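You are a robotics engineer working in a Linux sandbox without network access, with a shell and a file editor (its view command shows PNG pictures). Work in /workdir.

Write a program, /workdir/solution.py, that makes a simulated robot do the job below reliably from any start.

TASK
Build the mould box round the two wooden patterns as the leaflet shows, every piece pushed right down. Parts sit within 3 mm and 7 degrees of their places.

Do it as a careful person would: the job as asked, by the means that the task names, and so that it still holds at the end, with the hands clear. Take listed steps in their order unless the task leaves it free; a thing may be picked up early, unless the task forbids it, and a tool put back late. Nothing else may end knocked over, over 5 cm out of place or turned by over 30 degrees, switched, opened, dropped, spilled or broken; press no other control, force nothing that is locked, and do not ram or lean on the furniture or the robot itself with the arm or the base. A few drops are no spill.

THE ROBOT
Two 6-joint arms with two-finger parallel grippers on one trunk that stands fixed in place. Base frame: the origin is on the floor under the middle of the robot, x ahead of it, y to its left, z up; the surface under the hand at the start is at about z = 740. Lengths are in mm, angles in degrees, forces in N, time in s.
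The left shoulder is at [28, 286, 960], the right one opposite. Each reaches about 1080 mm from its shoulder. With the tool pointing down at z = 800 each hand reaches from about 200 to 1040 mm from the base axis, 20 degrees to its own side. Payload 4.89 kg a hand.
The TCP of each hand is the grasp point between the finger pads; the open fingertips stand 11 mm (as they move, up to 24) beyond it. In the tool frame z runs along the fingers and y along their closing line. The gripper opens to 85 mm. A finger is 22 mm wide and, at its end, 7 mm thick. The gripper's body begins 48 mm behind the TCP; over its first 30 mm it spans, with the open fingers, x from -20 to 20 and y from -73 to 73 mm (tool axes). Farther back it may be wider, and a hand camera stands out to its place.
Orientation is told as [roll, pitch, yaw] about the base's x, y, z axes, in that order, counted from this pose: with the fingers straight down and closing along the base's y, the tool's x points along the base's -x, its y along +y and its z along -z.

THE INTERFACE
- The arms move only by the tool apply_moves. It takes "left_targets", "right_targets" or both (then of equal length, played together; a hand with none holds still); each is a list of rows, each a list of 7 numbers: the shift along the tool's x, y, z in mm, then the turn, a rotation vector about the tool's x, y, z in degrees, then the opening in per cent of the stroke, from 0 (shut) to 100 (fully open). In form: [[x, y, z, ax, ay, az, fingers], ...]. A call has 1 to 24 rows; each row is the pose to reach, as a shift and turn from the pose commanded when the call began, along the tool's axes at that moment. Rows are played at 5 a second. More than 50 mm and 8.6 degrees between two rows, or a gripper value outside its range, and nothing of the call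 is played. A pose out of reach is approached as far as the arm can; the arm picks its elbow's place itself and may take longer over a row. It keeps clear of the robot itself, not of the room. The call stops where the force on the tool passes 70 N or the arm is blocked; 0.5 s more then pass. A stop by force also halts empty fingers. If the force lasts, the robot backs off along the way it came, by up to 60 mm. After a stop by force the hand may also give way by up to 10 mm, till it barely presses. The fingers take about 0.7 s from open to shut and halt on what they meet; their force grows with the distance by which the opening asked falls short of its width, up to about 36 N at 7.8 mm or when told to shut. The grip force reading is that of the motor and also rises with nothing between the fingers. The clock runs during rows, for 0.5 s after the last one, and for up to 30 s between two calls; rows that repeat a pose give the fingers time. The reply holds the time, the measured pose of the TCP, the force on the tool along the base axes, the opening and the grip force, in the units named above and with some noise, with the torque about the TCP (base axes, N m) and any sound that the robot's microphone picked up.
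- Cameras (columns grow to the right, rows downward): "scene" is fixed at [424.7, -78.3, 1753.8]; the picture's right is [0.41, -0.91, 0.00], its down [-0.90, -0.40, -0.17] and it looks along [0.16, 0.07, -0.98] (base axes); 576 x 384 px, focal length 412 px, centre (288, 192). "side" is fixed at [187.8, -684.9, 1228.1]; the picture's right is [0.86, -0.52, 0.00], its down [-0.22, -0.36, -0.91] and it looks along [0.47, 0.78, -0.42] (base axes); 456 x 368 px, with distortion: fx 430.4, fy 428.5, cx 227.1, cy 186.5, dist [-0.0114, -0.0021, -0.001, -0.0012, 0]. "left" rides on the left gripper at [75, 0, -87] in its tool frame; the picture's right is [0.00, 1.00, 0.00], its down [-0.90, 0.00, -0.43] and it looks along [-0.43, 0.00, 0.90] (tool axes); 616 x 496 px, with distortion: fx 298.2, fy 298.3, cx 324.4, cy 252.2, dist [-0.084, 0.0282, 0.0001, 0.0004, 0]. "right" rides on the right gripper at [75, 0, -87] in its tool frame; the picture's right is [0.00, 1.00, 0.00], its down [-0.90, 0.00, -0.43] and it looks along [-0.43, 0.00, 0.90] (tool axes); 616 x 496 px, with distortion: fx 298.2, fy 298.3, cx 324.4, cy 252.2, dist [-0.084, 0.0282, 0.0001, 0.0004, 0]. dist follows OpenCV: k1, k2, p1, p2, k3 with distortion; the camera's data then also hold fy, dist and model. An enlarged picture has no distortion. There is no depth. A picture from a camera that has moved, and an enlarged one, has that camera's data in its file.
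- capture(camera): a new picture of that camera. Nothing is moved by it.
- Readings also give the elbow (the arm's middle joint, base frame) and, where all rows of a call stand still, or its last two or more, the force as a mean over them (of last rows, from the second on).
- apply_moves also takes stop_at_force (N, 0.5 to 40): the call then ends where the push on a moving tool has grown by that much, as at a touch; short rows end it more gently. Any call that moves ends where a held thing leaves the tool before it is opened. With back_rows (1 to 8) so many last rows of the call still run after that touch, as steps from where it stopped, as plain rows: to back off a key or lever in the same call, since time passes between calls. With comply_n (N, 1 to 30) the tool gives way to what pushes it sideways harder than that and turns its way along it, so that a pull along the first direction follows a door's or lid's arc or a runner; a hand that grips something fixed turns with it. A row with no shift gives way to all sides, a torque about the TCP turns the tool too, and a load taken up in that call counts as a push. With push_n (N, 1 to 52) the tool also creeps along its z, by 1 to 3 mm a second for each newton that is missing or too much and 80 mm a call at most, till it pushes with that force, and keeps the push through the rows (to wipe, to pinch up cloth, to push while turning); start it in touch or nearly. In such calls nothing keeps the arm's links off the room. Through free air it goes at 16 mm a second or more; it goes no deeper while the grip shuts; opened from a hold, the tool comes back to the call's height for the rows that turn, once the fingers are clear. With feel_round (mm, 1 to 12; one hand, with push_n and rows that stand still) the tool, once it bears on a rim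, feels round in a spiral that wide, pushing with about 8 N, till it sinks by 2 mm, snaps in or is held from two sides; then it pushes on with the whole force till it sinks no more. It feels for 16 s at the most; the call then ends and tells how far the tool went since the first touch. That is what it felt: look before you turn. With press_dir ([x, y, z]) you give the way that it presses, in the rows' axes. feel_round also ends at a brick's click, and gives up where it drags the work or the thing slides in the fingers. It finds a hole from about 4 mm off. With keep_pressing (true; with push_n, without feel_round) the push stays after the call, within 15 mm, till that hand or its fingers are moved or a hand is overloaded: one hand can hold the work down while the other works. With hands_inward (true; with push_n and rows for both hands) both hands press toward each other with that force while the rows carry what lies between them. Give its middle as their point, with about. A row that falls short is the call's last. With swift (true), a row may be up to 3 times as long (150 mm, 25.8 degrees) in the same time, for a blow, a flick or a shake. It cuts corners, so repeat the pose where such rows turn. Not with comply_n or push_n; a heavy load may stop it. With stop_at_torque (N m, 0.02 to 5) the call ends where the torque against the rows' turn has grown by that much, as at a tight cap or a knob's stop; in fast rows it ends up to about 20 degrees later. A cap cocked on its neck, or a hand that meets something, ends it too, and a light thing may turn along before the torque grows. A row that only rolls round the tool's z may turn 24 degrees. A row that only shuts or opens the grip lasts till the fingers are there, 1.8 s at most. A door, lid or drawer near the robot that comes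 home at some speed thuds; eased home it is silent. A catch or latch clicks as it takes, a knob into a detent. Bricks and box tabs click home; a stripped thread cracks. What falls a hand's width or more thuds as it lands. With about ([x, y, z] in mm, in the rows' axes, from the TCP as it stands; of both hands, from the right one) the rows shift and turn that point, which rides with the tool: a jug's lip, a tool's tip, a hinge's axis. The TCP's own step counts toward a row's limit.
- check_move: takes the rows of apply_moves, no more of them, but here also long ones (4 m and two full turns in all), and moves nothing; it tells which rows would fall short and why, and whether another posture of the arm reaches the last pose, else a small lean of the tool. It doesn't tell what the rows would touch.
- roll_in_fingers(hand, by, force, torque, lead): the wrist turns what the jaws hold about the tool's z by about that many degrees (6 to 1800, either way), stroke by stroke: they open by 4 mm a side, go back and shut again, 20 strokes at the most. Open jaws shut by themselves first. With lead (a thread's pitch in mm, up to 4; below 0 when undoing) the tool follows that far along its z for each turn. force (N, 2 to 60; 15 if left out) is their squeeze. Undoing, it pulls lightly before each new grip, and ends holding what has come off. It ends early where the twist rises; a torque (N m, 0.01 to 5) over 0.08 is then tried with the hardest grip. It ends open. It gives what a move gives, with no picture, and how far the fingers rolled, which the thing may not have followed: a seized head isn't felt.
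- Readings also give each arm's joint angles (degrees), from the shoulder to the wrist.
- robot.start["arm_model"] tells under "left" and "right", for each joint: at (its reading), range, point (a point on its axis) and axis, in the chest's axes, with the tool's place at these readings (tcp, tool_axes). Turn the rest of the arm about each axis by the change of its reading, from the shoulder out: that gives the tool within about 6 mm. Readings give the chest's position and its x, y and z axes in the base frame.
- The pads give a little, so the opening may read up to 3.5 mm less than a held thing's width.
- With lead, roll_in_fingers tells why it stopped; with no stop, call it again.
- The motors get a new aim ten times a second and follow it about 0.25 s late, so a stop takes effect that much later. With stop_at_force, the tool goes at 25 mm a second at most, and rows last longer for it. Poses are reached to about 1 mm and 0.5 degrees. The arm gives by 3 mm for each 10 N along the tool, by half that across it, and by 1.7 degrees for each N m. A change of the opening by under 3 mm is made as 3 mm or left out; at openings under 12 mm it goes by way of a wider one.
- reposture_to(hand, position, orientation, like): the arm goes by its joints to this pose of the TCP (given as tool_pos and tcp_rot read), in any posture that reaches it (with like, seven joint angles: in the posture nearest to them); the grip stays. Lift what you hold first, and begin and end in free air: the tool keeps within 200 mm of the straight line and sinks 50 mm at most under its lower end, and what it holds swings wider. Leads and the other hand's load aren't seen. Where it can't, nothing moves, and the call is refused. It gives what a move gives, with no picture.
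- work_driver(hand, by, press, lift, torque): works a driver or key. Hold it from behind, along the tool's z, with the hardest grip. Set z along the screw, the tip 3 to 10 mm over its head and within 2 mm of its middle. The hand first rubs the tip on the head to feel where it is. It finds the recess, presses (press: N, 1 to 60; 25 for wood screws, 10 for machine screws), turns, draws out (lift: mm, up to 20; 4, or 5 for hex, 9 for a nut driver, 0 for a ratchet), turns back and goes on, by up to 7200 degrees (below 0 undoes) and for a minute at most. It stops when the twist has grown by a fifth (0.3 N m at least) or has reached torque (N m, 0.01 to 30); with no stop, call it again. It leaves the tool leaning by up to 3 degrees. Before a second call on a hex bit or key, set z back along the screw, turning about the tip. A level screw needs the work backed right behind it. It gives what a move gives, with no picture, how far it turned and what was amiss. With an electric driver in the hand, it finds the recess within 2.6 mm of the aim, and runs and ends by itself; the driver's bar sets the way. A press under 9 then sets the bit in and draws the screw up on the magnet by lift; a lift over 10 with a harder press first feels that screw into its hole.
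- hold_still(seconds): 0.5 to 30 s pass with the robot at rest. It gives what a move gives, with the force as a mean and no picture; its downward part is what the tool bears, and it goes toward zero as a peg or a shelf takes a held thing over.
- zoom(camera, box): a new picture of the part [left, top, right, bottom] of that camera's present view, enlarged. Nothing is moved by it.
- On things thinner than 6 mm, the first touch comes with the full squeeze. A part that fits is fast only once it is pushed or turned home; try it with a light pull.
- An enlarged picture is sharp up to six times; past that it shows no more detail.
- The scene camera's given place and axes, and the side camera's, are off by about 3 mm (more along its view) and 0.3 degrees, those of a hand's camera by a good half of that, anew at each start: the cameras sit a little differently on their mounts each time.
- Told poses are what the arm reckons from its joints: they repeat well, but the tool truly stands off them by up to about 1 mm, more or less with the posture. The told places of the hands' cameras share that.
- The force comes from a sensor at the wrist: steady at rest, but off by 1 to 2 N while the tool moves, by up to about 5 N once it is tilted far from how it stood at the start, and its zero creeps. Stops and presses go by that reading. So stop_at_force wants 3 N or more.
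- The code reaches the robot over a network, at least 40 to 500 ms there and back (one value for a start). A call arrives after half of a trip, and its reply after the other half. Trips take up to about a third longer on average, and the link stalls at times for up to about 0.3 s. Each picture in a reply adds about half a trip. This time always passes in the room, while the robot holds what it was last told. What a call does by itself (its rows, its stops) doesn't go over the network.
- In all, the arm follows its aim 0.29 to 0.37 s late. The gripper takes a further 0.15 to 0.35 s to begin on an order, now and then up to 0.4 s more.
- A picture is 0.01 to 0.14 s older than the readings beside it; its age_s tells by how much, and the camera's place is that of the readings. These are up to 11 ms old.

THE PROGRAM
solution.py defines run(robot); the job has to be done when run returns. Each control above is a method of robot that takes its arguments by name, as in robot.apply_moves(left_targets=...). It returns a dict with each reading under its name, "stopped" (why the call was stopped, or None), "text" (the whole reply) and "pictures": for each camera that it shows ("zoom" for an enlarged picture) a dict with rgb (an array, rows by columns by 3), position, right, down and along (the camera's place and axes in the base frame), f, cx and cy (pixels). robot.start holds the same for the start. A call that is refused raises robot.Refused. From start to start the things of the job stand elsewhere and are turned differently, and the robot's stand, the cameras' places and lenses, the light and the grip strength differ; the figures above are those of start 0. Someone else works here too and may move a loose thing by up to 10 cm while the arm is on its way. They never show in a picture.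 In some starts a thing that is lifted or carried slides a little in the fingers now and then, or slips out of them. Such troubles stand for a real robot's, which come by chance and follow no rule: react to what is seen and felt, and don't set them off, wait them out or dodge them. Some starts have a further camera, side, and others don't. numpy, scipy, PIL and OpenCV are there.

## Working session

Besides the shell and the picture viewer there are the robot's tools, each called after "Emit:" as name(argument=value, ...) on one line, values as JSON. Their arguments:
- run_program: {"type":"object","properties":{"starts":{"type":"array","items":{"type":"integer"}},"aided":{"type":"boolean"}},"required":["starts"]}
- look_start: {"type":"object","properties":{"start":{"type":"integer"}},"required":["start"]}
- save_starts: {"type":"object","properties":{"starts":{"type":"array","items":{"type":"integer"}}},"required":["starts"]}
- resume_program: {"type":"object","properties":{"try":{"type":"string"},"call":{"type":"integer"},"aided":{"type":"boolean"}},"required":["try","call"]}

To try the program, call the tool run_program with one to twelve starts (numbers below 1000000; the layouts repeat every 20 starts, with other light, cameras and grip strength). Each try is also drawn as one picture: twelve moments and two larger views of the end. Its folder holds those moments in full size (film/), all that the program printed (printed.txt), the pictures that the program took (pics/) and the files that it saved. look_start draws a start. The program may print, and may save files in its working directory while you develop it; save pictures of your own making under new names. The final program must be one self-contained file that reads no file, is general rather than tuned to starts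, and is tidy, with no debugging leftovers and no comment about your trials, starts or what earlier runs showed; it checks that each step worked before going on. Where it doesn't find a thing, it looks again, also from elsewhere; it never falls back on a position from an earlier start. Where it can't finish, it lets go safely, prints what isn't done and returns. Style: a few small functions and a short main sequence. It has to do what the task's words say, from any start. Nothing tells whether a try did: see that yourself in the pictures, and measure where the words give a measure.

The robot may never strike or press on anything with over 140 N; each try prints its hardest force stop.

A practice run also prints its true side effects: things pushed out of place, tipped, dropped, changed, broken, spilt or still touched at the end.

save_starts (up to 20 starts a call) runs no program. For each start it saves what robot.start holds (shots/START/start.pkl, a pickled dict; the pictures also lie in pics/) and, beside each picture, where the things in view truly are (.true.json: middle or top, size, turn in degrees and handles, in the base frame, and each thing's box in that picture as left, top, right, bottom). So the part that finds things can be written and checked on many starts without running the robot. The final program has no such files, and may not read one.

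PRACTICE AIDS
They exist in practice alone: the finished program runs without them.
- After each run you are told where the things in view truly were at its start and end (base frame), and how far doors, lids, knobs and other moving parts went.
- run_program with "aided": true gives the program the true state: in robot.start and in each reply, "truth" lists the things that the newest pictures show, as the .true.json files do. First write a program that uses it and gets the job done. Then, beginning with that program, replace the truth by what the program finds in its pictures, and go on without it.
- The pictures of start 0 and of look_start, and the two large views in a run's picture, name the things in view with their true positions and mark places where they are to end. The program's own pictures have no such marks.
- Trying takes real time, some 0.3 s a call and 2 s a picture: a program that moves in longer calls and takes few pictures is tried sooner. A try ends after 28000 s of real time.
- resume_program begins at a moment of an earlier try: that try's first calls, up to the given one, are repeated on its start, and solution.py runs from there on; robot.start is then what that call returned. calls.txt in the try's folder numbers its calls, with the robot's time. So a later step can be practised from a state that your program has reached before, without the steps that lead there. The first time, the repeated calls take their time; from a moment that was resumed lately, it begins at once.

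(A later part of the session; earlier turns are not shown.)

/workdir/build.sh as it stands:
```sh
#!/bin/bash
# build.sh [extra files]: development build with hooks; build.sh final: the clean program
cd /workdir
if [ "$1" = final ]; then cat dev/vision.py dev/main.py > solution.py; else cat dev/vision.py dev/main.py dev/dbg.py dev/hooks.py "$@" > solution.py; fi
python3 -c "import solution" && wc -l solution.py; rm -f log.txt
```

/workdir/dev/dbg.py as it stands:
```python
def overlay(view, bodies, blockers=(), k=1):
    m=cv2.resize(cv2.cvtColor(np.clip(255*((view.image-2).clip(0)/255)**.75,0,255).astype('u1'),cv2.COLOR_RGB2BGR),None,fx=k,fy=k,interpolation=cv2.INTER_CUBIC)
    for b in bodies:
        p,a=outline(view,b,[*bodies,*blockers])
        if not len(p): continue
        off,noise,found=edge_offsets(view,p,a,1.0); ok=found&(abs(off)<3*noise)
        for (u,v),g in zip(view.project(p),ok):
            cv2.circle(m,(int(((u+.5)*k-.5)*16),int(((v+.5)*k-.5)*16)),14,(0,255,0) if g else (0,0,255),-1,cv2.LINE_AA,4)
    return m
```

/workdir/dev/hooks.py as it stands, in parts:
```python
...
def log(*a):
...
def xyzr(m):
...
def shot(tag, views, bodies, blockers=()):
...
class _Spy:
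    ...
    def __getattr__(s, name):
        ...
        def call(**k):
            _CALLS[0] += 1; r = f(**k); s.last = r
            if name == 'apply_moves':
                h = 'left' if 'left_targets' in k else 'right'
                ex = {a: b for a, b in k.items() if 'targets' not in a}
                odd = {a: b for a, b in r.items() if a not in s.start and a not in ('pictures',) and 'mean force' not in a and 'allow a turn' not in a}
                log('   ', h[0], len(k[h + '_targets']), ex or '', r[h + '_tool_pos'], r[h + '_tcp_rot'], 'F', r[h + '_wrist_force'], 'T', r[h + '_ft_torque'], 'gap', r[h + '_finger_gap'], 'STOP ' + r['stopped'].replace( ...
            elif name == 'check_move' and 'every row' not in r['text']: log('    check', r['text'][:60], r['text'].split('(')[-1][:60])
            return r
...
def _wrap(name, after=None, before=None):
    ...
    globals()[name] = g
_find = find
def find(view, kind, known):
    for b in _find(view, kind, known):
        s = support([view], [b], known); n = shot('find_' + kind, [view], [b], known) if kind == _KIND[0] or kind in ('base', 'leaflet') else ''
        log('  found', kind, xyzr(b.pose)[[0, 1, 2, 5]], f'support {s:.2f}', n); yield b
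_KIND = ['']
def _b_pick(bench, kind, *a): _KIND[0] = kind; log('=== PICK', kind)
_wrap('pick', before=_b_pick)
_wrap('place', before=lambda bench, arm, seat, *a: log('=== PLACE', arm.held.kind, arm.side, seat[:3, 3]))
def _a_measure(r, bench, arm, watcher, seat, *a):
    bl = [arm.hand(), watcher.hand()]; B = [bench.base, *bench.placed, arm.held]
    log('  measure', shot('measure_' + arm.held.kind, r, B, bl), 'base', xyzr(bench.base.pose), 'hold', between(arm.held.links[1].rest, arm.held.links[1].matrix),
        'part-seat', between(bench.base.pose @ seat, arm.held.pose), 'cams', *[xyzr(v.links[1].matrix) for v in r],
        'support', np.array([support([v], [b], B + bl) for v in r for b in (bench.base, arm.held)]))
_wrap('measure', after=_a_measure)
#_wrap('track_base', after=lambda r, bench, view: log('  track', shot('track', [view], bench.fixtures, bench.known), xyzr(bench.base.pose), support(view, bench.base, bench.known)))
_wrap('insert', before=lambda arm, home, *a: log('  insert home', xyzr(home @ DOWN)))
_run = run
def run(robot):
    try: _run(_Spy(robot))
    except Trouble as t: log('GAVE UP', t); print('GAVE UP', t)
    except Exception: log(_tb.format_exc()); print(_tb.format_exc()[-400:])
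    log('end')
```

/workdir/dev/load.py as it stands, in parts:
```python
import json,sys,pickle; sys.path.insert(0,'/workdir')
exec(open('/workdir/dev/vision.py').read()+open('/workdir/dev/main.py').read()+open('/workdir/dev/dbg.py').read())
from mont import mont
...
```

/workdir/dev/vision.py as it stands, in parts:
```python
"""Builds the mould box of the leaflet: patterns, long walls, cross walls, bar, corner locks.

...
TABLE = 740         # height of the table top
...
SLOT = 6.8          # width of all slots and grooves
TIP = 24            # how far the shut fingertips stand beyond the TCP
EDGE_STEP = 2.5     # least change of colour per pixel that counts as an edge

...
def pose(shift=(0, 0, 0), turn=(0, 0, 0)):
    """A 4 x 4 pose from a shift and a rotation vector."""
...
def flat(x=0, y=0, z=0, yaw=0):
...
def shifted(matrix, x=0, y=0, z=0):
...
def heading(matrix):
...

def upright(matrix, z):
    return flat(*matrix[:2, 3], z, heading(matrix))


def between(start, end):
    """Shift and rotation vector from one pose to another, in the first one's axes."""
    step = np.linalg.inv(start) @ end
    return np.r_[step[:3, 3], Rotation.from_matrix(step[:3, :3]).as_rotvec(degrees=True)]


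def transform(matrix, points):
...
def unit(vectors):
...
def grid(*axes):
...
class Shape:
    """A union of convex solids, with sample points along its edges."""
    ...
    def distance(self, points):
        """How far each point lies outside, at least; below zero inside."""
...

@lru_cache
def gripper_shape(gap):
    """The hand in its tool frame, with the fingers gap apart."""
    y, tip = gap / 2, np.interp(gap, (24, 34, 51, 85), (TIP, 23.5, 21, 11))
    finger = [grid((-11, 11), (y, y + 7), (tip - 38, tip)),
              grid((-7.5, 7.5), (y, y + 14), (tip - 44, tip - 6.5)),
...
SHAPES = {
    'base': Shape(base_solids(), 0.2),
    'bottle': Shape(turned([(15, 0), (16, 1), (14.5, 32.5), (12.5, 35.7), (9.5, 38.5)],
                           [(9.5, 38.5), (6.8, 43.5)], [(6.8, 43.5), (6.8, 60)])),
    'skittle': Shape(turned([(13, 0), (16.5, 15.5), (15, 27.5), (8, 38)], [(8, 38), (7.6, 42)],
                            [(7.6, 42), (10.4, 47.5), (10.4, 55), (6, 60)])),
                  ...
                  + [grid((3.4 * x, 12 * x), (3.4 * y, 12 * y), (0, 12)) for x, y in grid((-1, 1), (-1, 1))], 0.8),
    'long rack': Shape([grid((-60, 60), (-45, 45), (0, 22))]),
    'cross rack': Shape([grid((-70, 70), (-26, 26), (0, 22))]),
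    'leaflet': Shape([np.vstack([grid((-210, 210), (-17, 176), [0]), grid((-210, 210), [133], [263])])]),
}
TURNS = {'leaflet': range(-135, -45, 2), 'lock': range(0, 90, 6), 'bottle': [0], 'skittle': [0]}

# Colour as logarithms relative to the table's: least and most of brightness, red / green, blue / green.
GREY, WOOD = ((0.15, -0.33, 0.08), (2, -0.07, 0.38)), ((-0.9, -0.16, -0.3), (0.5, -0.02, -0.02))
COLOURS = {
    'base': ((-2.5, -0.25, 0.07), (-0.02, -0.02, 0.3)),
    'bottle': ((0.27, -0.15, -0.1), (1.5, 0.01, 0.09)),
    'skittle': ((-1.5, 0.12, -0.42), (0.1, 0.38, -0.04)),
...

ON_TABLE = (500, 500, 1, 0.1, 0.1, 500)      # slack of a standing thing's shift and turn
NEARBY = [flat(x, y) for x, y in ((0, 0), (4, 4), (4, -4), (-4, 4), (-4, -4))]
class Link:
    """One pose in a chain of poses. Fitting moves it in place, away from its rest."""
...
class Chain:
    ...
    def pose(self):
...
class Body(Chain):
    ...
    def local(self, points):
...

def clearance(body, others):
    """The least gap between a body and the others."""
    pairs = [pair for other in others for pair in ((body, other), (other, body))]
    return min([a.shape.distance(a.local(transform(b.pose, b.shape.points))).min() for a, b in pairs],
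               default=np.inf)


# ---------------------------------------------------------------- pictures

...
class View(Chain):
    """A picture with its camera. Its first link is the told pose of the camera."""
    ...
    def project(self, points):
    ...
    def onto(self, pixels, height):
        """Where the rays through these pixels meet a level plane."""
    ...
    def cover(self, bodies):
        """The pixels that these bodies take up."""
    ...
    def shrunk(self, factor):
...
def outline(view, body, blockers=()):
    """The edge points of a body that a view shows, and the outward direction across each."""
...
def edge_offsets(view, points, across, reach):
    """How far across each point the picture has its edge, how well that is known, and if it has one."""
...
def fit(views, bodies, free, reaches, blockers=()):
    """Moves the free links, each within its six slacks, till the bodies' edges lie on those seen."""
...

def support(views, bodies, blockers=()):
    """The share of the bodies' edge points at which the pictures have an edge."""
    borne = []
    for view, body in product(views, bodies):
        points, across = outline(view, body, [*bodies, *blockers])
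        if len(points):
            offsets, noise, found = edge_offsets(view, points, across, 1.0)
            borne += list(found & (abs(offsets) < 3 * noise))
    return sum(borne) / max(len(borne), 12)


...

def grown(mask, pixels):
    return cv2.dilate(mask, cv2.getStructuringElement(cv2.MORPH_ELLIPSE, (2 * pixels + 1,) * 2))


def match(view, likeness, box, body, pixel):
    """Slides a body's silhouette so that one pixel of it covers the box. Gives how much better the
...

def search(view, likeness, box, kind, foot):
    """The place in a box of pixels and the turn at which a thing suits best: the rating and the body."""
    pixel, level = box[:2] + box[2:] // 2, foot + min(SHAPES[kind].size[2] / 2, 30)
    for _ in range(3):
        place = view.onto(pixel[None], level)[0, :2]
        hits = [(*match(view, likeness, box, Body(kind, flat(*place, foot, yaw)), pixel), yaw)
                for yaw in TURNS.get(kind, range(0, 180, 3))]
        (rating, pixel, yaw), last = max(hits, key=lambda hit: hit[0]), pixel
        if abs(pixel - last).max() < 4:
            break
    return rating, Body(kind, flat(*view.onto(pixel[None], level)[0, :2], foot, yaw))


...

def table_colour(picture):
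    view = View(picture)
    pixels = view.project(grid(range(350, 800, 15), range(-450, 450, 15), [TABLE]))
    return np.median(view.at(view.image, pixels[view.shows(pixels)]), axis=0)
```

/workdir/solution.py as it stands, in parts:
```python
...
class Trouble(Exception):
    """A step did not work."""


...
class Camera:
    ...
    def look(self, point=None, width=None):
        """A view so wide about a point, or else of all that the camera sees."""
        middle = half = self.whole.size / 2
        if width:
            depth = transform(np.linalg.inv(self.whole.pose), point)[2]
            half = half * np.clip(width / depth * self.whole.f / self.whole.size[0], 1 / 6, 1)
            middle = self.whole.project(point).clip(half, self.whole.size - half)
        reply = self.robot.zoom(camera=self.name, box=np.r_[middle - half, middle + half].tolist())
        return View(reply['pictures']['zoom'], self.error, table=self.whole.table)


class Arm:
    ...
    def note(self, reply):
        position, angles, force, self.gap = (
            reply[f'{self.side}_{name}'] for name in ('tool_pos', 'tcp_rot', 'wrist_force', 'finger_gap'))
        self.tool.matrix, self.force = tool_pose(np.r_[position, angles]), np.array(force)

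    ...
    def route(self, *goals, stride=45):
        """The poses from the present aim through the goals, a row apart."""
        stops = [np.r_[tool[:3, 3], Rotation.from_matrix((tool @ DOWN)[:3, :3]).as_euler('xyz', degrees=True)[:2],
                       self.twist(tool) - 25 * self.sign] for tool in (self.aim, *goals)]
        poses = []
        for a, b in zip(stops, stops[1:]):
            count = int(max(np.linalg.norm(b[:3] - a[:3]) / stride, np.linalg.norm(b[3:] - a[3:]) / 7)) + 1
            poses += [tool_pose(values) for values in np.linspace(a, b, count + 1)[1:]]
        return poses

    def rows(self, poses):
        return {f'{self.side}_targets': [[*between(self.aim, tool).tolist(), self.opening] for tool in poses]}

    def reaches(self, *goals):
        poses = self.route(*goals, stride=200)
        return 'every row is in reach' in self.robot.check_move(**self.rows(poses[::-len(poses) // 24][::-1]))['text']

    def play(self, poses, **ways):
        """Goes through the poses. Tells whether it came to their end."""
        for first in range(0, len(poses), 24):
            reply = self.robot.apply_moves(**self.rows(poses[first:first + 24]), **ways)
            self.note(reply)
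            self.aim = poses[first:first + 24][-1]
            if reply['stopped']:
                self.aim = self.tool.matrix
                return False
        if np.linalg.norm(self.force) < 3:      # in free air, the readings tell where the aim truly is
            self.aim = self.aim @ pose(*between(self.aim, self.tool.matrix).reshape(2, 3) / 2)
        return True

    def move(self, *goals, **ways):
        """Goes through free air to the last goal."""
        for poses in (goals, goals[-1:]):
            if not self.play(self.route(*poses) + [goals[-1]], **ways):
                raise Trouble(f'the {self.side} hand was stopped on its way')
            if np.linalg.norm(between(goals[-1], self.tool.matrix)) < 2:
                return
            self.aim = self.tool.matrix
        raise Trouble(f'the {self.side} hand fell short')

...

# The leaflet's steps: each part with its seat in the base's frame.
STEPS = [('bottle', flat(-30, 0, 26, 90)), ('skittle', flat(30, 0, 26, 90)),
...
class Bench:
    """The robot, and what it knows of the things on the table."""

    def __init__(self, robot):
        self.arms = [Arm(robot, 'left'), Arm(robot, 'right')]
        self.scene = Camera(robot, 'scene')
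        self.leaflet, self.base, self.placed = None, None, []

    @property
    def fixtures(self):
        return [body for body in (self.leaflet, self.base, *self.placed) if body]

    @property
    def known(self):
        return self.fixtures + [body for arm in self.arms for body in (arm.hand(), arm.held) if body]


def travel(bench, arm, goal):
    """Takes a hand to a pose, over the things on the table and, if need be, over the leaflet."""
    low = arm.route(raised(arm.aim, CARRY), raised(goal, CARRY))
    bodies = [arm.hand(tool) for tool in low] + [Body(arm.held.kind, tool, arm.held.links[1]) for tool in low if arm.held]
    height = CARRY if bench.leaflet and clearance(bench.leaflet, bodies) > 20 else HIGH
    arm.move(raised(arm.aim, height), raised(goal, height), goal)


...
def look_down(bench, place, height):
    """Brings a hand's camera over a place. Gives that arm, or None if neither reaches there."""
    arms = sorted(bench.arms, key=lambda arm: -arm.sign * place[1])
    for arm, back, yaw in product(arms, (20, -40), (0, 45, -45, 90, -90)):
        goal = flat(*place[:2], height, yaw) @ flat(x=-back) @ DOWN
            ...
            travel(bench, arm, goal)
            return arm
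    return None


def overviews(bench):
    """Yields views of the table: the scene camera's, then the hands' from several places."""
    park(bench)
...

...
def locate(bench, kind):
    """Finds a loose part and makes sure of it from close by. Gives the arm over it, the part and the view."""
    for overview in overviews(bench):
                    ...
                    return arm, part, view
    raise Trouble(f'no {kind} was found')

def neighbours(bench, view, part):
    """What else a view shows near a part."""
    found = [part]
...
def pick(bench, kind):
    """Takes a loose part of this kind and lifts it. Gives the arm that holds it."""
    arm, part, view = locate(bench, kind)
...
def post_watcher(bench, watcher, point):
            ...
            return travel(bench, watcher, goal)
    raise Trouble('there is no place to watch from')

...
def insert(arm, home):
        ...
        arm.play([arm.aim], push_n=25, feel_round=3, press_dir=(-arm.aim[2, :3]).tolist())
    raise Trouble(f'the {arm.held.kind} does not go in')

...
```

```bash
cd /workdir; cp dev/vision.py dev/vision_v1.py; cp dev/main.py dev/main_v1.py; python3 - <<'E'
s=open('dev/vision.py').read()
s=s.replace("TIP = 24            # how far the shut fingertips stand beyond the TCP\n","")
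s=s.replace('''@lru_cache
def gripper_shape(gap):
    """The hand in its tool frame, with the fingers gap apart."""
    y, tip = gap / 2, np.interp(gap, (24, 34, 51, 85), (TIP, 23.5, 21, 11))
''','''def fingertips(gap):
    """How far the fingertips stand beyond the TCP."""
    return np.sqrt(57 ** 2 - (gap / 2 - 6.2) ** 2) - 33


@lru_cache
def gripper_shape(gap):
    """The hand in its tool frame, with the fingers gap apart."""
    y, tip = gap / 2, fingertips(gap)
''')
a=s.index("    'leaflet': Shape("); b=s.index("# Colour as log")
s=s[:a]+'''    'leaflet': Shape([np.vstack([grid((-210, 210), (-17, 176), [0]), grid((-210, 210), [133], [263])])]),
    'room wall': Shape([grid((-900, 900), (120, 500), (0, 900))]),      # in the leaflet's frame
}

# The rolls about its x with which a part can lie after a fall.
FALLS = {'bottle': [92.7], 'skittle': [98.8], 'long wall': [90], 'cross wall': [90],
         'bar': [90, 180], 'lock': [90, 180]}

'''+s[b:]
a=s.index("def support(views"); b=s.index("def grown(")
s=s[:a]+'''def borne(views, bodies, blockers):
    """For each edge point of the bodies, whether the pictures have an edge there."""
    marks = []
    for view, body in product(views, bodies):
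        points, across = outline(view, body, [*bodies, *blockers])
        if len(points):
            offsets, noise, found = edge_offsets(view, points, across, 1.0)
            marks += list(found & (abs(offsets) < 3 * noise))
    return np.array(marks)


def support(views, bodies, blockers):
    """The share of the bodies' edge points that the pictures bear out."""
    marks = borne(views, bodies, blockers)
    return marks.sum() / max(len(marks), 12)


def settle(views, bodies, link, slack, starts, blockers, reaches=(5, 4, 3, 2, 1)):
    """Fits one link from several starts and keeps the best fit. Gives its support."""
    first, fits = link.matrix, []
    for start in starts:
        link.matrix = first @ start
        fit(views, bodies, {link: slack}, reaches, blockers)
        fits.append((support(views, bodies, blockers), link.matrix))
        if fits[-1][0] > 0.85:
            break
    best, link.matrix = max(fits, key=lambda result: result[0])
    return best


'''+s[b:]
a=s.index("def search(view"); b=s.index("def table_colour(")
s=s[:a]+'''def rests(kind, fallen):
    """The poses that a thing can have from the spot on the table under it, the upright one first."""
    poses = [flat(z=6 if 'wall' in kind else 0)]        # walls stand in racks
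    for roll in FALLS[kind] if fallen else ():
        for yaw in range(0, 360, 360 if roll == 180 else 90 if kind == 'lock' else 180):
            turn = flat(yaw=yaw) @ pose(turn=(roll, 0, 0))
            corners = transform(turn, SHAPES[kind].corners)
            poses.append(shifted(turn, *-(corners.min(0) + corners.max(0))[:2] / 2, -corners[:, 2].min()))
    return poses


def search(view, likeness, box, kind, rest):
    """The place in a box of pixels and the turn at which a thing suits best: the rating and the body."""
    pixel = box[:2] + box[2:] // 2
    level = TABLE + min(transform(rest, SHAPES[kind].corners)[:, 2].max() / 2, 35)
    yaws = {'leaflet': range(-135, -45, 2), 'lock': range(0, 90, 6)}.get(kind, range(0, 180, 3))
    if kind in ('bottle', 'skittle') and rest[2, 2] == 1:
        yaws = [0]
    for _ in range(3):
        place = view.onto(pixel[None], level)[0, :2]
        hits = [(*match(view, likeness, box, Body(kind, flat(*place, TABLE, yaw), rest), pixel), yaw) for yaw in yaws]
        (rating, pixel, yaw), last = max(hits, key=lambda hit: hit[0]), pixel
        if abs(pixel - last).max() < 4:
            break
    return rating, Body(kind, flat(*view.onto(pixel[None], level)[0, :2], TABLE, yaw), rest)


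def find(view, kind, known, fallen=False):
    """Yields what may be things of a kind in a view, besides the known ones, the likeliest first."""
    size = SHAPES[kind].size
    pixel = np.linalg.norm(view.onto(view.size[None] / 2, TABLE) - view.pose[:3, 3]) / view.f
    factor = max(1, round(max(size[0] / 90, 0.8) / pixel))
    small, step = view.shrunk(factor), factor * pixel
    taken = grown(small.cover([body for body in known if body.kind != 'base']), 1)
    likeness = (small.likeness(kind) * (1 - taken)).astype(np.float32)
    mask = cv2.morphologyEx((likeness > 0.4).astype(np.uint8), cv2.MORPH_OPEN, np.ones((2, 2)))
    places = small.onto(np.argwhere(mask)[:, ::-1], TABLE)
    mask[mask > 0] = (abs(places[:, :2] - (590, 0)) < (380, 550)).all(1)
    blobs = [[search(small, likeness, np.array(cv2.boundingRect(blob)), kind, rest) for rest in rests(kind, fallen)]
             for blob in cv2.findContours(grown(mask, 2), cv2.RETR_EXTERNAL, cv2.CHAIN_APPROX_NONE)[0]
             if cv2.contourArea(blob) * step ** 2 > size[0] * max(size[1], 20) / 4]
    for hits in sorted(blobs, key=lambda hits: -max(rating for rating, _ in hits)):
        bodies = [body for rating, body in hits if rating > 0.3]
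        for body in bodies:
            settle([view], [body], body.links[0], ON_TABLE, NEARBY, known, step * np.array([3, 2, 1.5, 1, 0.7]))
        if bodies:
            yield max(bodies, key=lambda body: (borne([view], [body], known) - 0.6).sum())


'''+s[b:]
s=s.replace("ON_TABLE = (500, 500, 1, 0.1, 0.1, 500)","ON_TABLE = (500, 500, 0.7, 0.1, 0.1, 500)")
open('dev/vision.py','w').write(s)
E
cat > dev/main.py <<'E'


# ---------------------------------------------------------------- the robot

DOWN = pose(turn=(0, 180, 0))       # the tool with its fingers straight down


class Trouble(Exception):
    """A step did not work."""


def backed(tool, distance):
    return tool @ flat(z=-distance)


class Camera:
    def __init__(self, robot, name):
        picture = robot.start['pictures'][name]
        self.robot, self.name, self.error = robot, name, Link(np.eye(4))
        self.whole = View(picture, table=table_colour(picture))

    def look(self, point=None, width=None):
        """A view so wide about a point, or else of all that the camera sees."""
        middle = half = self.whole.size / 2
        if width:
            depth = transform(np.linalg.inv(self.whole.pose), point)[2]
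            half = half * np.clip(width / depth * self.whole.f / self.whole.size[0], 1 / 6, 1)
            middle = self.whole.project(point).clip(half, self.whole.size - half)
        reply = self.robot.zoom(camera=self.name, box=np.r_[middle - half, middle + half].tolist())
        return View(reply['pictures']['zoom'], self.error, table=self.whole.table)


class Arm:
    def __init__(self, robot, side):
        self.robot, self.side, self.sign = robot, side, 1 if side == 'left' else -1
        self.tool, self.camera = Link(None), Camera(robot, side)
        self.note(robot.start)
        self.camera.whole.links = [self.tool, Link(np.linalg.inv(self.tool.matrix) @ self.camera.whole.pose)]
        self.aim, self.opening, self.held, self.width = self.tool.matrix, 100, None, 0

    def note(self, reply):
        position, angles, self.force, self.gap = (
            reply[f'{self.side}_{name}'] for name in ('tool_pos', 'tcp_rot', 'wrist_force', 'finger_gap'))
        self.tool.matrix = pose(position, Rotation.from_euler('xyz', angles, True).as_rotvec(True)) @ DOWN

    def bodies(self, tool=None, gap=None):
        """The hand and what it holds, as they are or with the tool at another pose."""
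        hand = Body('hand', self.tool if tool is None else tool, shape=gripper_shape(round(gap or self.gap)))
        if not self.held:
            return [hand]
        return [hand, self.held if tool is None else Body(self.held.kind, tool, self.held.links[1])]

    def lifted(self, tool, floor):
        """A pose raised till the hand and what it holds are above a height."""
        return shifted(tool, z=max(0, floor - min(body.corners[:, 2].min() for body in self.bodies(tool))))

    def coordinates(self, tool):
        """The tool's position, its lean about x and y, and its twist from the middle of the wrist's range."""
        lean = unit(np.cross(tool[:3, 2], (0, 0, 1))) * np.degrees(np.arccos(min(1, -tool[2, 2])))
        twist = heading(pose(turn=-lean) @ tool @ DOWN) + 25 * self.sign
        return np.r_[tool[:3, 3], lean[:2], (twist + 180) % 360 - 180]

    def route(self, *goals, stride=None):
        """The poses from the present aim through the goals, a row apart."""
        stops, stride = [self.coordinates(tool) for tool in (self.aim, *goals)], stride or (25 if self.held else 45)
        poses = []
        for a, b in zip(stops, stops[1:]):
            count = int(max(np.linalg.norm(b[:3] - a[:3]) / stride, np.linalg.norm(b[3:] - a[3:]) / 7)) + 1
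            poses += [pose(row[:3], (*row[3:5], 0)) @ flat(yaw=row[5] - 25 * self.sign) @ DOWN
                      for row in np.linspace(a, b, count + 1)[1:]]
        return poses

    def rows(self, poses):
        return {f'{self.side}_targets': [[*between(self.aim, tool).tolist(), self.opening] for tool in poses]}

    def reaches(self, *goals):
        poses = self.route(*goals, stride=200)
        return 'every row is in reach' in self.robot.check_move(**self.rows(poses[::-len(poses) // 24][::-1]))['text']

    def play(self, poses, **ways):
        """Goes through the poses. Tells whether it came to their end."""
        for first in range(0, len(poses), 24):
            reply = self.robot.apply_moves(**self.rows(poses[first:first + 24]), **ways)
            self.note(reply)
            self.aim = self.tool.matrix if reply['stopped'] else poses[first:first + 24][-1]
            if reply['stopped']:
                return False
        if np.linalg.norm(self.force) < 3:      # in free air, the readings show how far the aim has drifted
            self.aim = self.aim @ pose(*between(self.aim, self.tool.matrix).reshape(2, 3) / 2)
        return True

    def move(self, *goals, **ways):
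        """Goes through free air to the last goal."""
        for stops in (goals, goals[-1:]):
            if not self.play(self.route(*stops) + [goals[-1]], **ways):
                self.check_hold()
                raise Trouble(f'the {self.side} hand was stopped on its way')
            if np.linalg.norm(between(goals[-1], self.tool.matrix)) < 2.5:
                return
            self.aim = self.tool.matrix
        raise Trouble(f'the {self.side} hand fell short')

    def push(self, distance, force):
        """Goes straight down so far, or till it bears with that force."""
        self.play(self.route(shifted(self.aim, z=-distance), stride=3), stop_at_force=force)

    def set_gap(self, gap):
        self.opening = min(100, gap / 0.85)
        self.play([self.aim] * 2)

    def check_hold(self):
        if self.held and abs(self.gap - self.width) > 3:
            kind, self.held = self.held.kind, None
            raise Trouble(f'the {kind} is not in the fingers')

    def let_go(self):
        self.held = None
        self.set_gap(self.gap + 6.5)
        self.move(backed(self.aim, 45), stop_at_force=20)


# ---------------------------------------------------------------- the job

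# How far the fingertips reach down over a part, its width between them, the turn after which it is
# the same again, and how far it goes down into its seat. Then, for a part on its side: the place
# in it for the fingertips, their turn, and the width between them.
Part = namedtuple('Part', 'grip width turn lead side_place side_turn side_width')
PARTS = {'bottle': Part(15, 13.5, 30, 10, (0, -9, 14), 90, 31.5),
         'skittle': Part(15, 20.8, 30, 10, (0, -9, 16), 90, 33),
         'long wall': Part(25, 6, 180, 8, (36, -2, 39), 0, 78),
         'cross wall': Part(16.5, 6, 180, 70, (34, -2, 35), 0, 70),
         'bar': Part(10, 16, 180, 10, (34, -5.5, 11), 0, 22),
         'lock': Part(8.5, 24, 90, 12, (0, -8, -1), 90, 24)}
Grip = namedtuple('Grip', 'tool width')     # the tool's pose in the part's frame

# The leaflet's steps: each part with its seat in the base's frame.
STEPS = [('bottle', flat(-30, 0, 26, 90)), ('skittle', flat(30, 0, 26, 90)),
         *[('long wall', flat(0, y, 18)) for y in (33, -33)],
         *[('cross wall', flat(x, 0, 26, 90)) for x in (0, -60, 60)],
         ('bar', flat(0, 0, 86)),
         *[('lock', flat(x, y, 84, 90)) for x, y in grid((-60, 60), (33, -33))]]

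# How far things may be off in shift and turn: a hand's camera, a seated part, a held part, any part.
CAMERA_SLACK, SEAT_SLACK = (1.2, 1.2, 2, 0.2, 0.2, 0.2), (0.3, 0.3, 0.3, 0.3, 0.1, 0.2)
HOLD_SLACK, LOOSE = (20, 0.4, 20, 0.3, 20, 0.3), (5, 5, 5, 2, 2, 2)

LOW, HIGH = TABLE + 140, TABLE + 300        # heights that clear the box, and the leaflet


class Bench:
    """The robot, and what it knows of the things on the table."""

    def __init__(self, robot):
        self.arms, self.scene = [Arm(robot, 'left'), Arm(robot, 'right')], Camera(robot, 'scene')
        self.leaflet, self.backdrop, self.box = [], [], []      # the box is the base and the parts on it
        self.source, self.troubles = None, []

    @property
    def known(self):
        return self.leaflet + self.box + [body for arm in self.arms for body in arm.bodies()]

    def other(self, arm):
        return self.arms[arm is self.arms[0]]


def travel(bench, arm, goal):
    """Takes a hand to a pose, over the things on the table and, if need be, over the leaflet."""
    for floor in (LOW, HIGH):
        way = arm.lifted(arm.aim, floor), arm.lifted(goal, floor)
        if bench.leaflet and clearance(bench.leaflet, [b for tool in arm.route(*way) for b in arm.bodies(tool)]) > 15:
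            break
    arm.move(*way)
    if way[1][2, 3] > goal[2, 3]:
        arm.move(goal, stop_at_force=10)


def ranked(bench, arm, tools, gap=None, others=()):
    """Yields the numbers of the poses that a hand can take: first those clear, upright and little twisted."""
    costs = {}
    for number, tool in enumerate(tools):
        (*lean, twist), bodies = arm.coordinates(tool)[3:], arm.bodies(tool, gap)
        if abs(twist) < 140 and bodies[0].corners[:, 2].min() > TABLE and clearance(bodies, bench.backdrop) > 5:
            room = clearance(bodies[:1], others)
            if room > 0:
                costs[number] = abs(twist) / 50 + np.hypot(*lean) / 3 - min(room, 8)
    for number in sorted(costs, key=costs.get):
        if arm.reaches(arm.lifted(tools[number], LOW), tools[number]):
            yield number


def visit(bench, arm, tools):
    """Takes a hand to the first of these poses that it can reach. Tells whether there was one."""
    for tool in tools:
        if clearance(arm.bodies(tool), bench.backdrop) > 15 and arm.reaches(tool):
            travel(bench, arm, tool)
            return True
    return False


def park(bench, *arms):
    for arm in arms or bench.arms:
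        goal = flat(450, 600 * arm.sign, HIGH + 30) @ DOWN
        if np.linalg.norm(between(arm.aim, goal)) > 5:
            arm.move(arm.lifted(arm.aim, LOW))
            arm.opening = 0 if arm.held else 100
            travel(bench, arm, goal)


def look_down(bench, place, height):
    """Brings a hand's camera over a place. Gives that arm, or None if neither reaches there."""
    park(bench)
    tools = [flat(*place[:2], height, yaw) @ flat(x) @ DOWN for x, yaw in product((-20, 40, -80), (0, 45, -45))]
    arms = sorted(bench.arms, key=lambda arm: -arm.sign * place[1])
    return next((arm for arm in arms if not arm.held and visit(bench, arm, tools)), None)


def post_watcher(bench, watcher, seat):
    """Sets a hand's camera to watch a seat from its own side, askew to the box's walls."""
    base, liked = bench.box[0].pose, (75, 35)[len(bench.troubles) % 2]
    yaws = sorted(-watcher.sign * np.arange(25, 100, 5),
                  key=lambda yaw: abs((yaw - heading(base)) % 90 - 45) + abs(abs(yaw) - liked) / 4)
    tools = [flat(*(base @ seat)[:3, 3], yaw) @ pose(turn=(0, -20, 0)) @ flat(-163, 0, 320) @ DOWN for yaw in yaws]
    watcher.opening = 100
    if not visit(bench, watcher, tools):
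        raise Trouble('there is no place to watch from')


# ---------------------------------------------------------------- finding and measuring

def overviews(bench):
    """Yields views of the table: the scene camera's, then the hands' from several places."""
    park(bench)
    yield bench.scene.look()
    for place in grid((420, 680), (300, -300, 0)):
        arm = look_down(bench, place, HIGH + 80)
        if arm:
            yield arm.camera.look()


def find_clear(views, kind, known, least, fallen=False):
    """The first thing of a kind that one of the views shows clearly, or None."""
    return next((body for view in views for body in islice(find(view, kind, known, fallen), 3)
                 if support([view], [body], known) > least), None)


def survey(bench):
    """Finds the leaflet, which the hands must keep off, and the base."""
    leaflet = find_clear(overviews(bench), 'leaflet', [], 0.6)
    if not leaflet:
        raise Trouble('the leaflet was not found')
    bench.leaflet, bench.backdrop = [leaflet], [leaflet, Body('room wall', leaflet.pose)]
    base = find_clear(overviews(bench), 'base', bench.leaflet, 0.6)
    if not base:
        raise Trouble('the base was not found')
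    bench.box = [Body('base', flat(*base.pose[:2, 3], TABLE, heading(base.pose) % 180 - 180))]


def track_box(bench, views):
    """Sets the box where one of the views shows it, also if it was moved."""
    link, last = bench.box[0].links[0], bench.box[0].pose
    for view in views:
        for guess in chain([last], (body.pose for body in find(view, 'base', bench.leaflet))):
            link.matrix = guess @ flat(yaw=180 * (guess[:3, 0] @ last[:3, 0] < 0))
            if settle([view], bench.box, link, ON_TABLE, NEARBY, bench.known) > 0.55:
                return
        link.matrix = last
    raise Trouble('the box is not to be seen')


def locate(bench, kind):
    """Finds a loose part and makes sure of it from close by. Gives the arm over it, the part and the view."""
    fallen = kind in bench.troubles
    for overview in overviews(bench):
        known = bench.known
        hints = sorted(islice(find(overview, kind, known, fallen), 4), key=lambda b: -support([overview], [b], known))
        for hint in hints:
            arm = look_down(bench, hint.pose[:3, 3], LOW + 70)
            view = arm and arm.camera.look(hint.corners.mean(0), 330)
            part = view and find_clear([view], kind, bench.known, 0.65, fallen)
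            if part:
                return arm, part, view
    raise Trouble(f'no {kind} was found')


def neighbours(bench, view, part):
    """What else a view shows near a part."""
    found = []
    for kind in ('long wall', 'cross wall', 'cross wall', 'bar', 'lock', 'lock', 'long rack', 'cross rack'):
        found += filter(None, [find_clear([view], kind, [*bench.known, part, *found], 0.6)])
    return found


def measure(bench, arm, part, seat, slack):
    """Measures the box and a part in both hands' pictures. Gives how far the part is from its seat."""
    base, known = bench.box[0], [*bench.known, part]
    ends = (base.pose @ seat)[:3, 3], part.corners.mean(0)
    own, side = views = [hand.camera.look(np.mean(ends, axis=0), 220 + 1.3 * (ends[1] - ends[0])[2])
                         for hand in (arm, bench.other(arm))]
    track_box(bench, [side])
    settle([own], bench.box, arm.camera.error, 3 * np.array(CAMERA_SLACK), NEARBY, known)
    free = {base.links[0]: ON_TABLE, **{view.links[1]: CAMERA_SLACK for view in views},
            **{body.links[1]: SEAT_SLACK for body in bench.box[1:]}}
    fit(views, bench.box, free, (2, 1), known)
    top = part.shape.size[2]
    slides = [pose((0, 0, top + z), (0, pitch, 0)) @ flat(z=-top)
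              for pitch, z in product((0, 8, -8, 16, -16), (0, -6, 6, -12, -18))]
    if settle(views, [part], part.links[1], slack, slides, known) < 0.55:
        raise Trouble(f'the {part.kind} is not where it should be')
    fit(views, [*bench.box, part], {**free, part.links[1]: slack}, (1.5, 1, 0.7, 0.5), known)
    offsets = part.corners - transform(base.pose @ seat, part.shape.corners)
    return max(abs(offsets[:, 2]).max(), np.linalg.norm(offsets.mean(0)))


# ---------------------------------------------------------------- handling

def grips(part):
    """The ways to hold a part from the side that is up: its top, its flank or its foot."""
    form, up = PARTS[part.kind], part.pose[2, 2]
    (x, y, z), width = form.side_place, form.side_width if abs(up) < 0.6 else form.width
    if up >= 0.6:
        places = [flat(z=part.shape.size[2] - form.grip, yaw=yaw) for yaw in range(0, 360, form.turn)]
    else:
        face = (pose((0, y, z), (-90, 0, 0)) @ flat(yaw=form.side_turn) if up > -0.6
                else pose((0, 0, form.grip), (180, 0, 0)))
        places = [flat(along) @ face @ flat(yaw=yaw) for along, yaw in product({x, -x}, (0, 180))]
    return [Grip(place @ pose(turn=(0, lean, 0)) @ flat(z=fingertips(width)) @ DOWN, width)
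            for place, lean in product(places, (0, 12, -12, 24, -24))]


def take(bench, arm, part, ways, others):
    """Closes a hand on a part in the best of these ways, after a last look from close by."""
    gap = min(85, ways[0].width + 12)
    number = next(ranked(bench, arm, [part.pose @ grip.tool for grip in ways], gap, others), None)
    if number is None:
        raise Trouble(f'the {part.kind} is out of reach')
    grip, arm.opening = ways[number], gap / 0.85
    travel(bench, arm, backed(part.pose @ grip.tool, 50))
    view, link = arm.camera.look(part.corners.mean(0), part.shape.size[0] + 120), part.links[0]
    link.rest = link.matrix
    if settle([view], [part], link, (20, 20, 2, 0.2, 0.2, 2), NEARBY, others, (3, 2, 1.5, 1, 0.7)) < 0.6:
        raise Trouble(f'the {part.kind} is no longer there')
    if abs(link.matrix[2, 3] - TABLE) < 5 and link.matrix[2, 2] > 0.999:
        link.matrix = flat(*link.matrix[:2, 3], TABLE, heading(link.matrix))
    arm.move(backed(part.pose @ grip.tool, 28), stop_at_force=8)
    arm.move(part.pose @ grip.tool, stop_at_force=8)
    arm.set_gap(0)
    hold = np.linalg.inv(grip.tool)
    if hold[2, 2] < -0.6:       # of the poses in which the part is the same, the one along the fingers
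        hold = hold @ flat(yaw=heading(grip.tool @ DOWN))
    arm.held, arm.width = Body(part.kind, arm.tool, hold), grip.width
    arm.check_hold()


def pick(bench, kind):
    """Takes a loose part of this kind and lifts it. Gives the arm that holds it."""
    arm, part, view = locate(bench, kind)
    take(bench, arm, part, grips(part), bench.box + neighbours(bench, view, part))
    bench.source = part
    arm.move(shifted(arm.aim, z=20), stop_at_force=25)
    arm.move(arm.lifted(arm.aim, LOW))
    arm.check_hold()
    return arm


def hand_over(bench, giver):
    """Shows a part that was taken up lying to the other hand, which takes it by its top. Gives that arm."""
    taker, kind, hold = bench.other(giver), giver.held.kind, giver.held.links[1].matrix
    ways = [grip for grip in grips(Body(kind, np.eye(4)))
            if clearance(taker.bodies(hold @ grip.tool, grip.width + 12), giver.bodies(np.eye(4))[:1]) > 2]
    offers = []
    for grip, yaw in product(ways, (0, 30, -30, 60, -60)):
        axis = (hold @ grip.tool)[:3, 2]
        turn = Rotation.align_vectors([(0, giver.sign, 0), (0, 0, -1)], unit(axis + [(0, 0, -1), (1e-3, 0, 1)]))[0]
        tool = flat(430, 0, LOW + 40, yaw) @ pose(turn=turn.as_rotvec(degrees=True))
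        offers.append((shifted(giver.lifted(tool, LOW), z=20), grip))
    for number in ranked(bench, giver, [tool for tool, _ in offers]):
        tool, grip = offers[number]
        if any(True for _ in ranked(bench, taker, [tool @ hold @ grip.tool], grip.width + 12)):
            travel(bench, giver, tool)
            travel(bench, taker, backed(giver.held.pose @ grip.tool, 110))
            take(bench, taker, Body(kind, giver.held.pose), [grip], giver.bodies()[:1])
            giver.let_go()
            park(bench, giver)
            return taker
    raise Trouble(f'the {kind} cannot be turned upright')


def home(bench, arm, seat, above=0):
    """The tool's pose at which the held part is so far above its seat."""
    return shifted(bench.box[0].pose @ seat @ np.linalg.inv(arm.held.links[1].matrix), z=above)


def turned_seats(arm, seat):
    """The poses of a seat that are the same for the held part and leave room for the fingers."""
    return [seat @ flat(yaw=yaw) for yaw in range(0, 360, 30 if PARTS[arm.held.kind].turn == 30 else 180)]


def fetch(bench, kind, seat):
    """Brings a part to just above its seat. Gives the arm that holds it."""
    arm = next((arm for arm in bench.arms if arm.held), None) or pick(bench, kind)
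    if arm.held.links[1].matrix[2, 2] > -0.6:
        arm = hand_over(bench, arm)
    seats, lead = turned_seats(arm, seat), PARTS[kind].lead
    number = next(ranked(bench, arm, [home(bench, arm, way) for way in seats]), None)
    if number is None:
        raise Trouble(f'the seat of the {kind} is out of reach')
    travel(bench, arm, arm.lifted(home(bench, arm, seats[number], lead + 30), LOW))
    post_watcher(bench, bench.other(arm), seat)
    arm.check_hold()
    measure(bench, arm, arm.held, seat, HOLD_SLACK)
    travel(bench, arm, home(bench, arm, seats[number], lead + 5))
    return arm


def regrip(bench, kind, seat):
    """If a part stands in its seat, whole or part way, takes hold of it there. Gives that arm."""
    part = Body(kind, bench.box[0].pose @ seat)
    arm = None if any(arm.held for arm in bench.arms) else look_down(bench, part.pose[:3, 3], LOW + 70)
    if not arm:
        return None
    view = arm.camera.look(part.pose[:3, 3], 330)
    track_box(bench, [view])
    part = Body(kind, bench.box[0].pose @ seat)
    heights = [flat(z=z) for z in range(0, PARTS[kind].lead + 4, 4)]
    if settle([view], [part], part.links[0], LOOSE, heights, bench.known, (3, 2, 1.5, 1)) < 0.7:
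        return None
    take(bench, arm, part, grips(part), bench.box)
    post_watcher(bench, bench.other(arm), seat)
    return arm


def insert(arm, goal, force):
    """Lowers the held part into its seat, feeling for the opening if it meets the rim, and pushes it home."""
    def height():
        return arm.tool.matrix[2, 3] - goal[2, 3]

    rim = min(PARTS[arm.held.kind].lead, 35) - 2.5      # cross walls catch half way down
    arm.play(arm.route(shifted(goal, z=height() - 1)), stop_at_force=20)
    for _ in range(3):
        arm.push(height() + 4, 12)
        arm.check_hold()
        if height() < rim:
            return arm.push(height() + force / 2, force)
        arm.play([arm.aim], push_n=25, feel_round=3, press_dir=(-arm.aim[2, :3]).tolist())
    raise Trouble(f'the {arm.held.kind} does not go in')


def push_home(bench, arm, seat):
    """Seats the held part, lets go of it, and checks that it stays."""
    kind, base = arm.held.kind, bench.box[0]
    seat = min(turned_seats(arm, seat), key=lambda way: np.linalg.norm(between(base.pose @ way, arm.held.pose)))
    measure(bench, arm, arm.held, seat, HOLD_SLACK)
    for force in (28, 34, 40):
        insert(arm, home(bench, arm, seat), force)
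        arm.check_hold()
        if measure(bench, arm, arm.held, seat, HOLD_SLACK) < 1.3:
            break
    arm.let_go()
    part = Body(kind, base.links[0], seat)
    if measure(bench, arm, part, seat, LOOSE) > 2.5:
        raise Trouble(f'the {kind} is not right down')
    bench.box.append(part)


def put_back(bench, arm):
    """Sets the held part down where it was taken from."""
    hold = arm.held.links[1].matrix
    source = bench.source.pose
    if hold[2, 2] < -0.6:
        source = source if source[2, 2] > 0.6 else bench.source.links[0].matrix
    tools = [source @ flat(yaw=yaw) @ np.linalg.inv(hold) for yaw in range(0, 360, PARTS[arm.held.kind].turn)]
    goal = min(tools, key=lambda tool: np.linalg.norm(arm.coordinates(tool)[3:]))
    travel(bench, arm, shifted(goal, z=40))
    arm.push(45, 8)
    arm.let_go()


def withdraw(bench, keep_hold):
    """Takes the hands away after a step that did not work."""
    for arm in sorted(bench.arms, key=lambda arm: bool(arm.held)):
        if arm.held and abs(arm.gap - arm.width) <= 3:
            arm.move(arm.lifted(arm.aim, LOW), stop_at_force=35)
            if not keep_hold:
                put_back(bench, arm)
        elif arm.opening < 100:
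            arm.let_go()
        park(bench, arm)


def add(bench, kind, seat):
    """One step of the leaflet, begun again if something goes wrong."""
    for attempt in range(6):
        try:
            if attempt:
                withdraw(bench, keep_hold=attempt % 2)
                track_box(bench, overviews(bench))
            return push_home(bench, attempt and regrip(bench, kind, seat) or fetch(bench, kind, seat), seat)
        except Trouble as trouble:
            print(f'Trying again, as {trouble}.')
            bench.troubles.append(kind)
    raise Trouble(f'the {kind} could not be put in')


def run(robot):
    bench = Bench(robot)
    try:
        survey(bench)
        for kind, seat in STEPS:
            add(bench, kind, seat)
    except (Trouble, robot.Refused) as trouble:
        print(f'Stopped, as {trouble}. Not built in:', ', '.join(kind for kind, _ in STEPS[len(bench.box[1:]):]))
    try:
        withdraw(bench, keep_hold=False)
    except (Trouble, robot.Refused) as trouble:
        print(f'The hands are not clear, as {trouble}.')
E
python3 - <<'E'
s=open('/workdir/dev/vision.py').read()
a=s.index("def clearance("); b=s.index("# ---------------------------------------------------------------- pictures")
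s=s[:a]+'''def clearance(bodies, others):
    """The least gap between some bodies and others."""
    return min([a.shape.distance(a.local(transform(b.pose, b.shape.points))).min()
                for a, b in chain(product(bodies, others), product(others, bodies))], default=np.inf)


'''+s[b:]
a=s.index("def upright(matrix"); b=s.index("def between(")
s=s[:a]+s[b:]
open('/workdir/dev/vision.py','w').write(s)
s=open('/workdir/dev/hooks.py').read()
a=s.index("_find = find"); b=s.index("_run = run")
s=s[:a]+'''_find = find
def find(view, kind, known, fallen=False):
    for b in _find(view, kind, known, fallen):
        s = support([view], [b], known); n = shot('find_' + kind, [view], [b], known) if kind == _KIND[0] or kind in ('base', 'leaflet') else ''
        log('  found', kind, xyzr(b.pose), f'support {s:.2f}', n); yield b
_KIND = ['']
def _b_add(bench, kind, seat): _KIND[0] = kind; log('=== PICK', kind, seat[:3, 3])
_wrap('add', before=_b_add)
_VIEWS = []
_look = Camera.look
def _l(s, *a): v = _look(s, *a); _VIEWS.append(v); del _VIEWS[:-2]; return v
Camera.look = _l
_measure = measure
def measure(bench, arm, part, seat, slack):
    r = None
    try: r = _measure(bench, arm, part, seat, slack); return r
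    finally:
        bl = [a.bodies()[0] for a in bench.arms]; B = [*bench.box, part]; V = list(_VIEWS)
        log('  measure', shot('measure_' + part.kind, V, B, bl), 'off', r and round(r, 2), 'base', xyzr(bench.box[0].pose), 'hold', between(part.links[1].rest, part.links[1].matrix),
            'part-seat', between(bench.box[0].pose @ seat, part.pose), 'cams', *[xyzr(v.links[1].matrix)[:3] for v in V],
            'support', np.array([support([v], b, B + bl) for v in V for b in (bench.box, [part])]))
_take = take
def take(bench, arm, part, ways, others):
    log('  take', arm.side, xyzr(part.pose), [b.kind for b in others if b not in bench.box])
    try: _take(bench, arm, part, ways, others)
    finally: log('  took', shot('take_' + part.kind, _VIEWS[-1:], [part], others), xyzr(part.pose), 'support', round(support(_VIEWS[-1:], [part], others), 2), 'tool', arm.coordinates(arm.aim))
for _n in 'pick hand_over fetch regrip push_home put_back withdraw track_box'.split():
    _wrap(_n, before=(lambda n: lambda *a, **k: n != 'track_box' and log('--', n, 'NOTE' * (n in ('hand_over', 'put_back'))))(_n))
_wrap('insert', before=lambda arm, home, *a: log('  insert home', xyzr(home @ DOWN)))
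'''+s[b:]
s=s.replace("ex = {a: b for a, b in k.items() if 'targets' not in a}","ex = {a: b for a, b in k.items() if 'targets' not in a and a != 'press_dir'}")
open('/workdir/dev/hooks.py','w').write(s)
E
cat > dev/sum.py <<'E'
import re,sys,glob,numpy as np
for d in sorted(glob.glob('/workdir/runs/%s_*'%sys.argv[1]),key=lambda d:int(d.split('start')[1])):
    L=open(d+'/log.txt').read().split('\n'); kind=''; out=[]; feels=[]; offs=[]; ins=0
    for i,l in enumerate(L):
        if '=== P' in l: kind=l.split('PICK')[1].split('[')[0].strip(); last=np.zeros(6); ins=0
        if 'insert home' in l:
            ins+=1
            if ins>1: out.append(f"{l.split(']')[0]} {kind} insert again, off {offs[-1]}")
        m=re.search(r'measure (\d+) off (\S+).*hold \[([^\]]*)\].*support \[([^\]]*)\]',l)
        if m:
            h=np.array(m[3].split(),float); sp=np.array(m[4].split(),float); offs.append(float(m[2]) if m[2]!='None' else -1)
            if (abs(h-last)[[2,4]].max()>3.5 and offs[-1]>3) or sp.min()<0.55: out.append(f"{l.split(']')[0]} {kind} dbg {m[1]} hold {h} sup {sp}")
            last=h
        m=re.search(r'took (\d+).*support (\S+)',l)
        if m and float(m[2])<0.72: out.append(f"{l.split(']')[0]} {kind} took dbg {m[1]} sup {m[2]}")
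        if 'TROUBLE' in l or 'GAVE' in l or 'Error' in l or 'NOTE' in l or 'its limit' in l: out.append(l[:130]+' | '+kind)
        if 'feel_round' in l: feels.append(kind[:2]+kind[-2:])
    o=[x for x in offs if 0<=x<4]
    print('##',d.split('/')[-1], L[-2][:30], 'feels',' '.join(feels), 'max off', max(o,default=0))
    for x in out: print('    ',x)
E
./build.sh
```

```text
1065 solution.py
```

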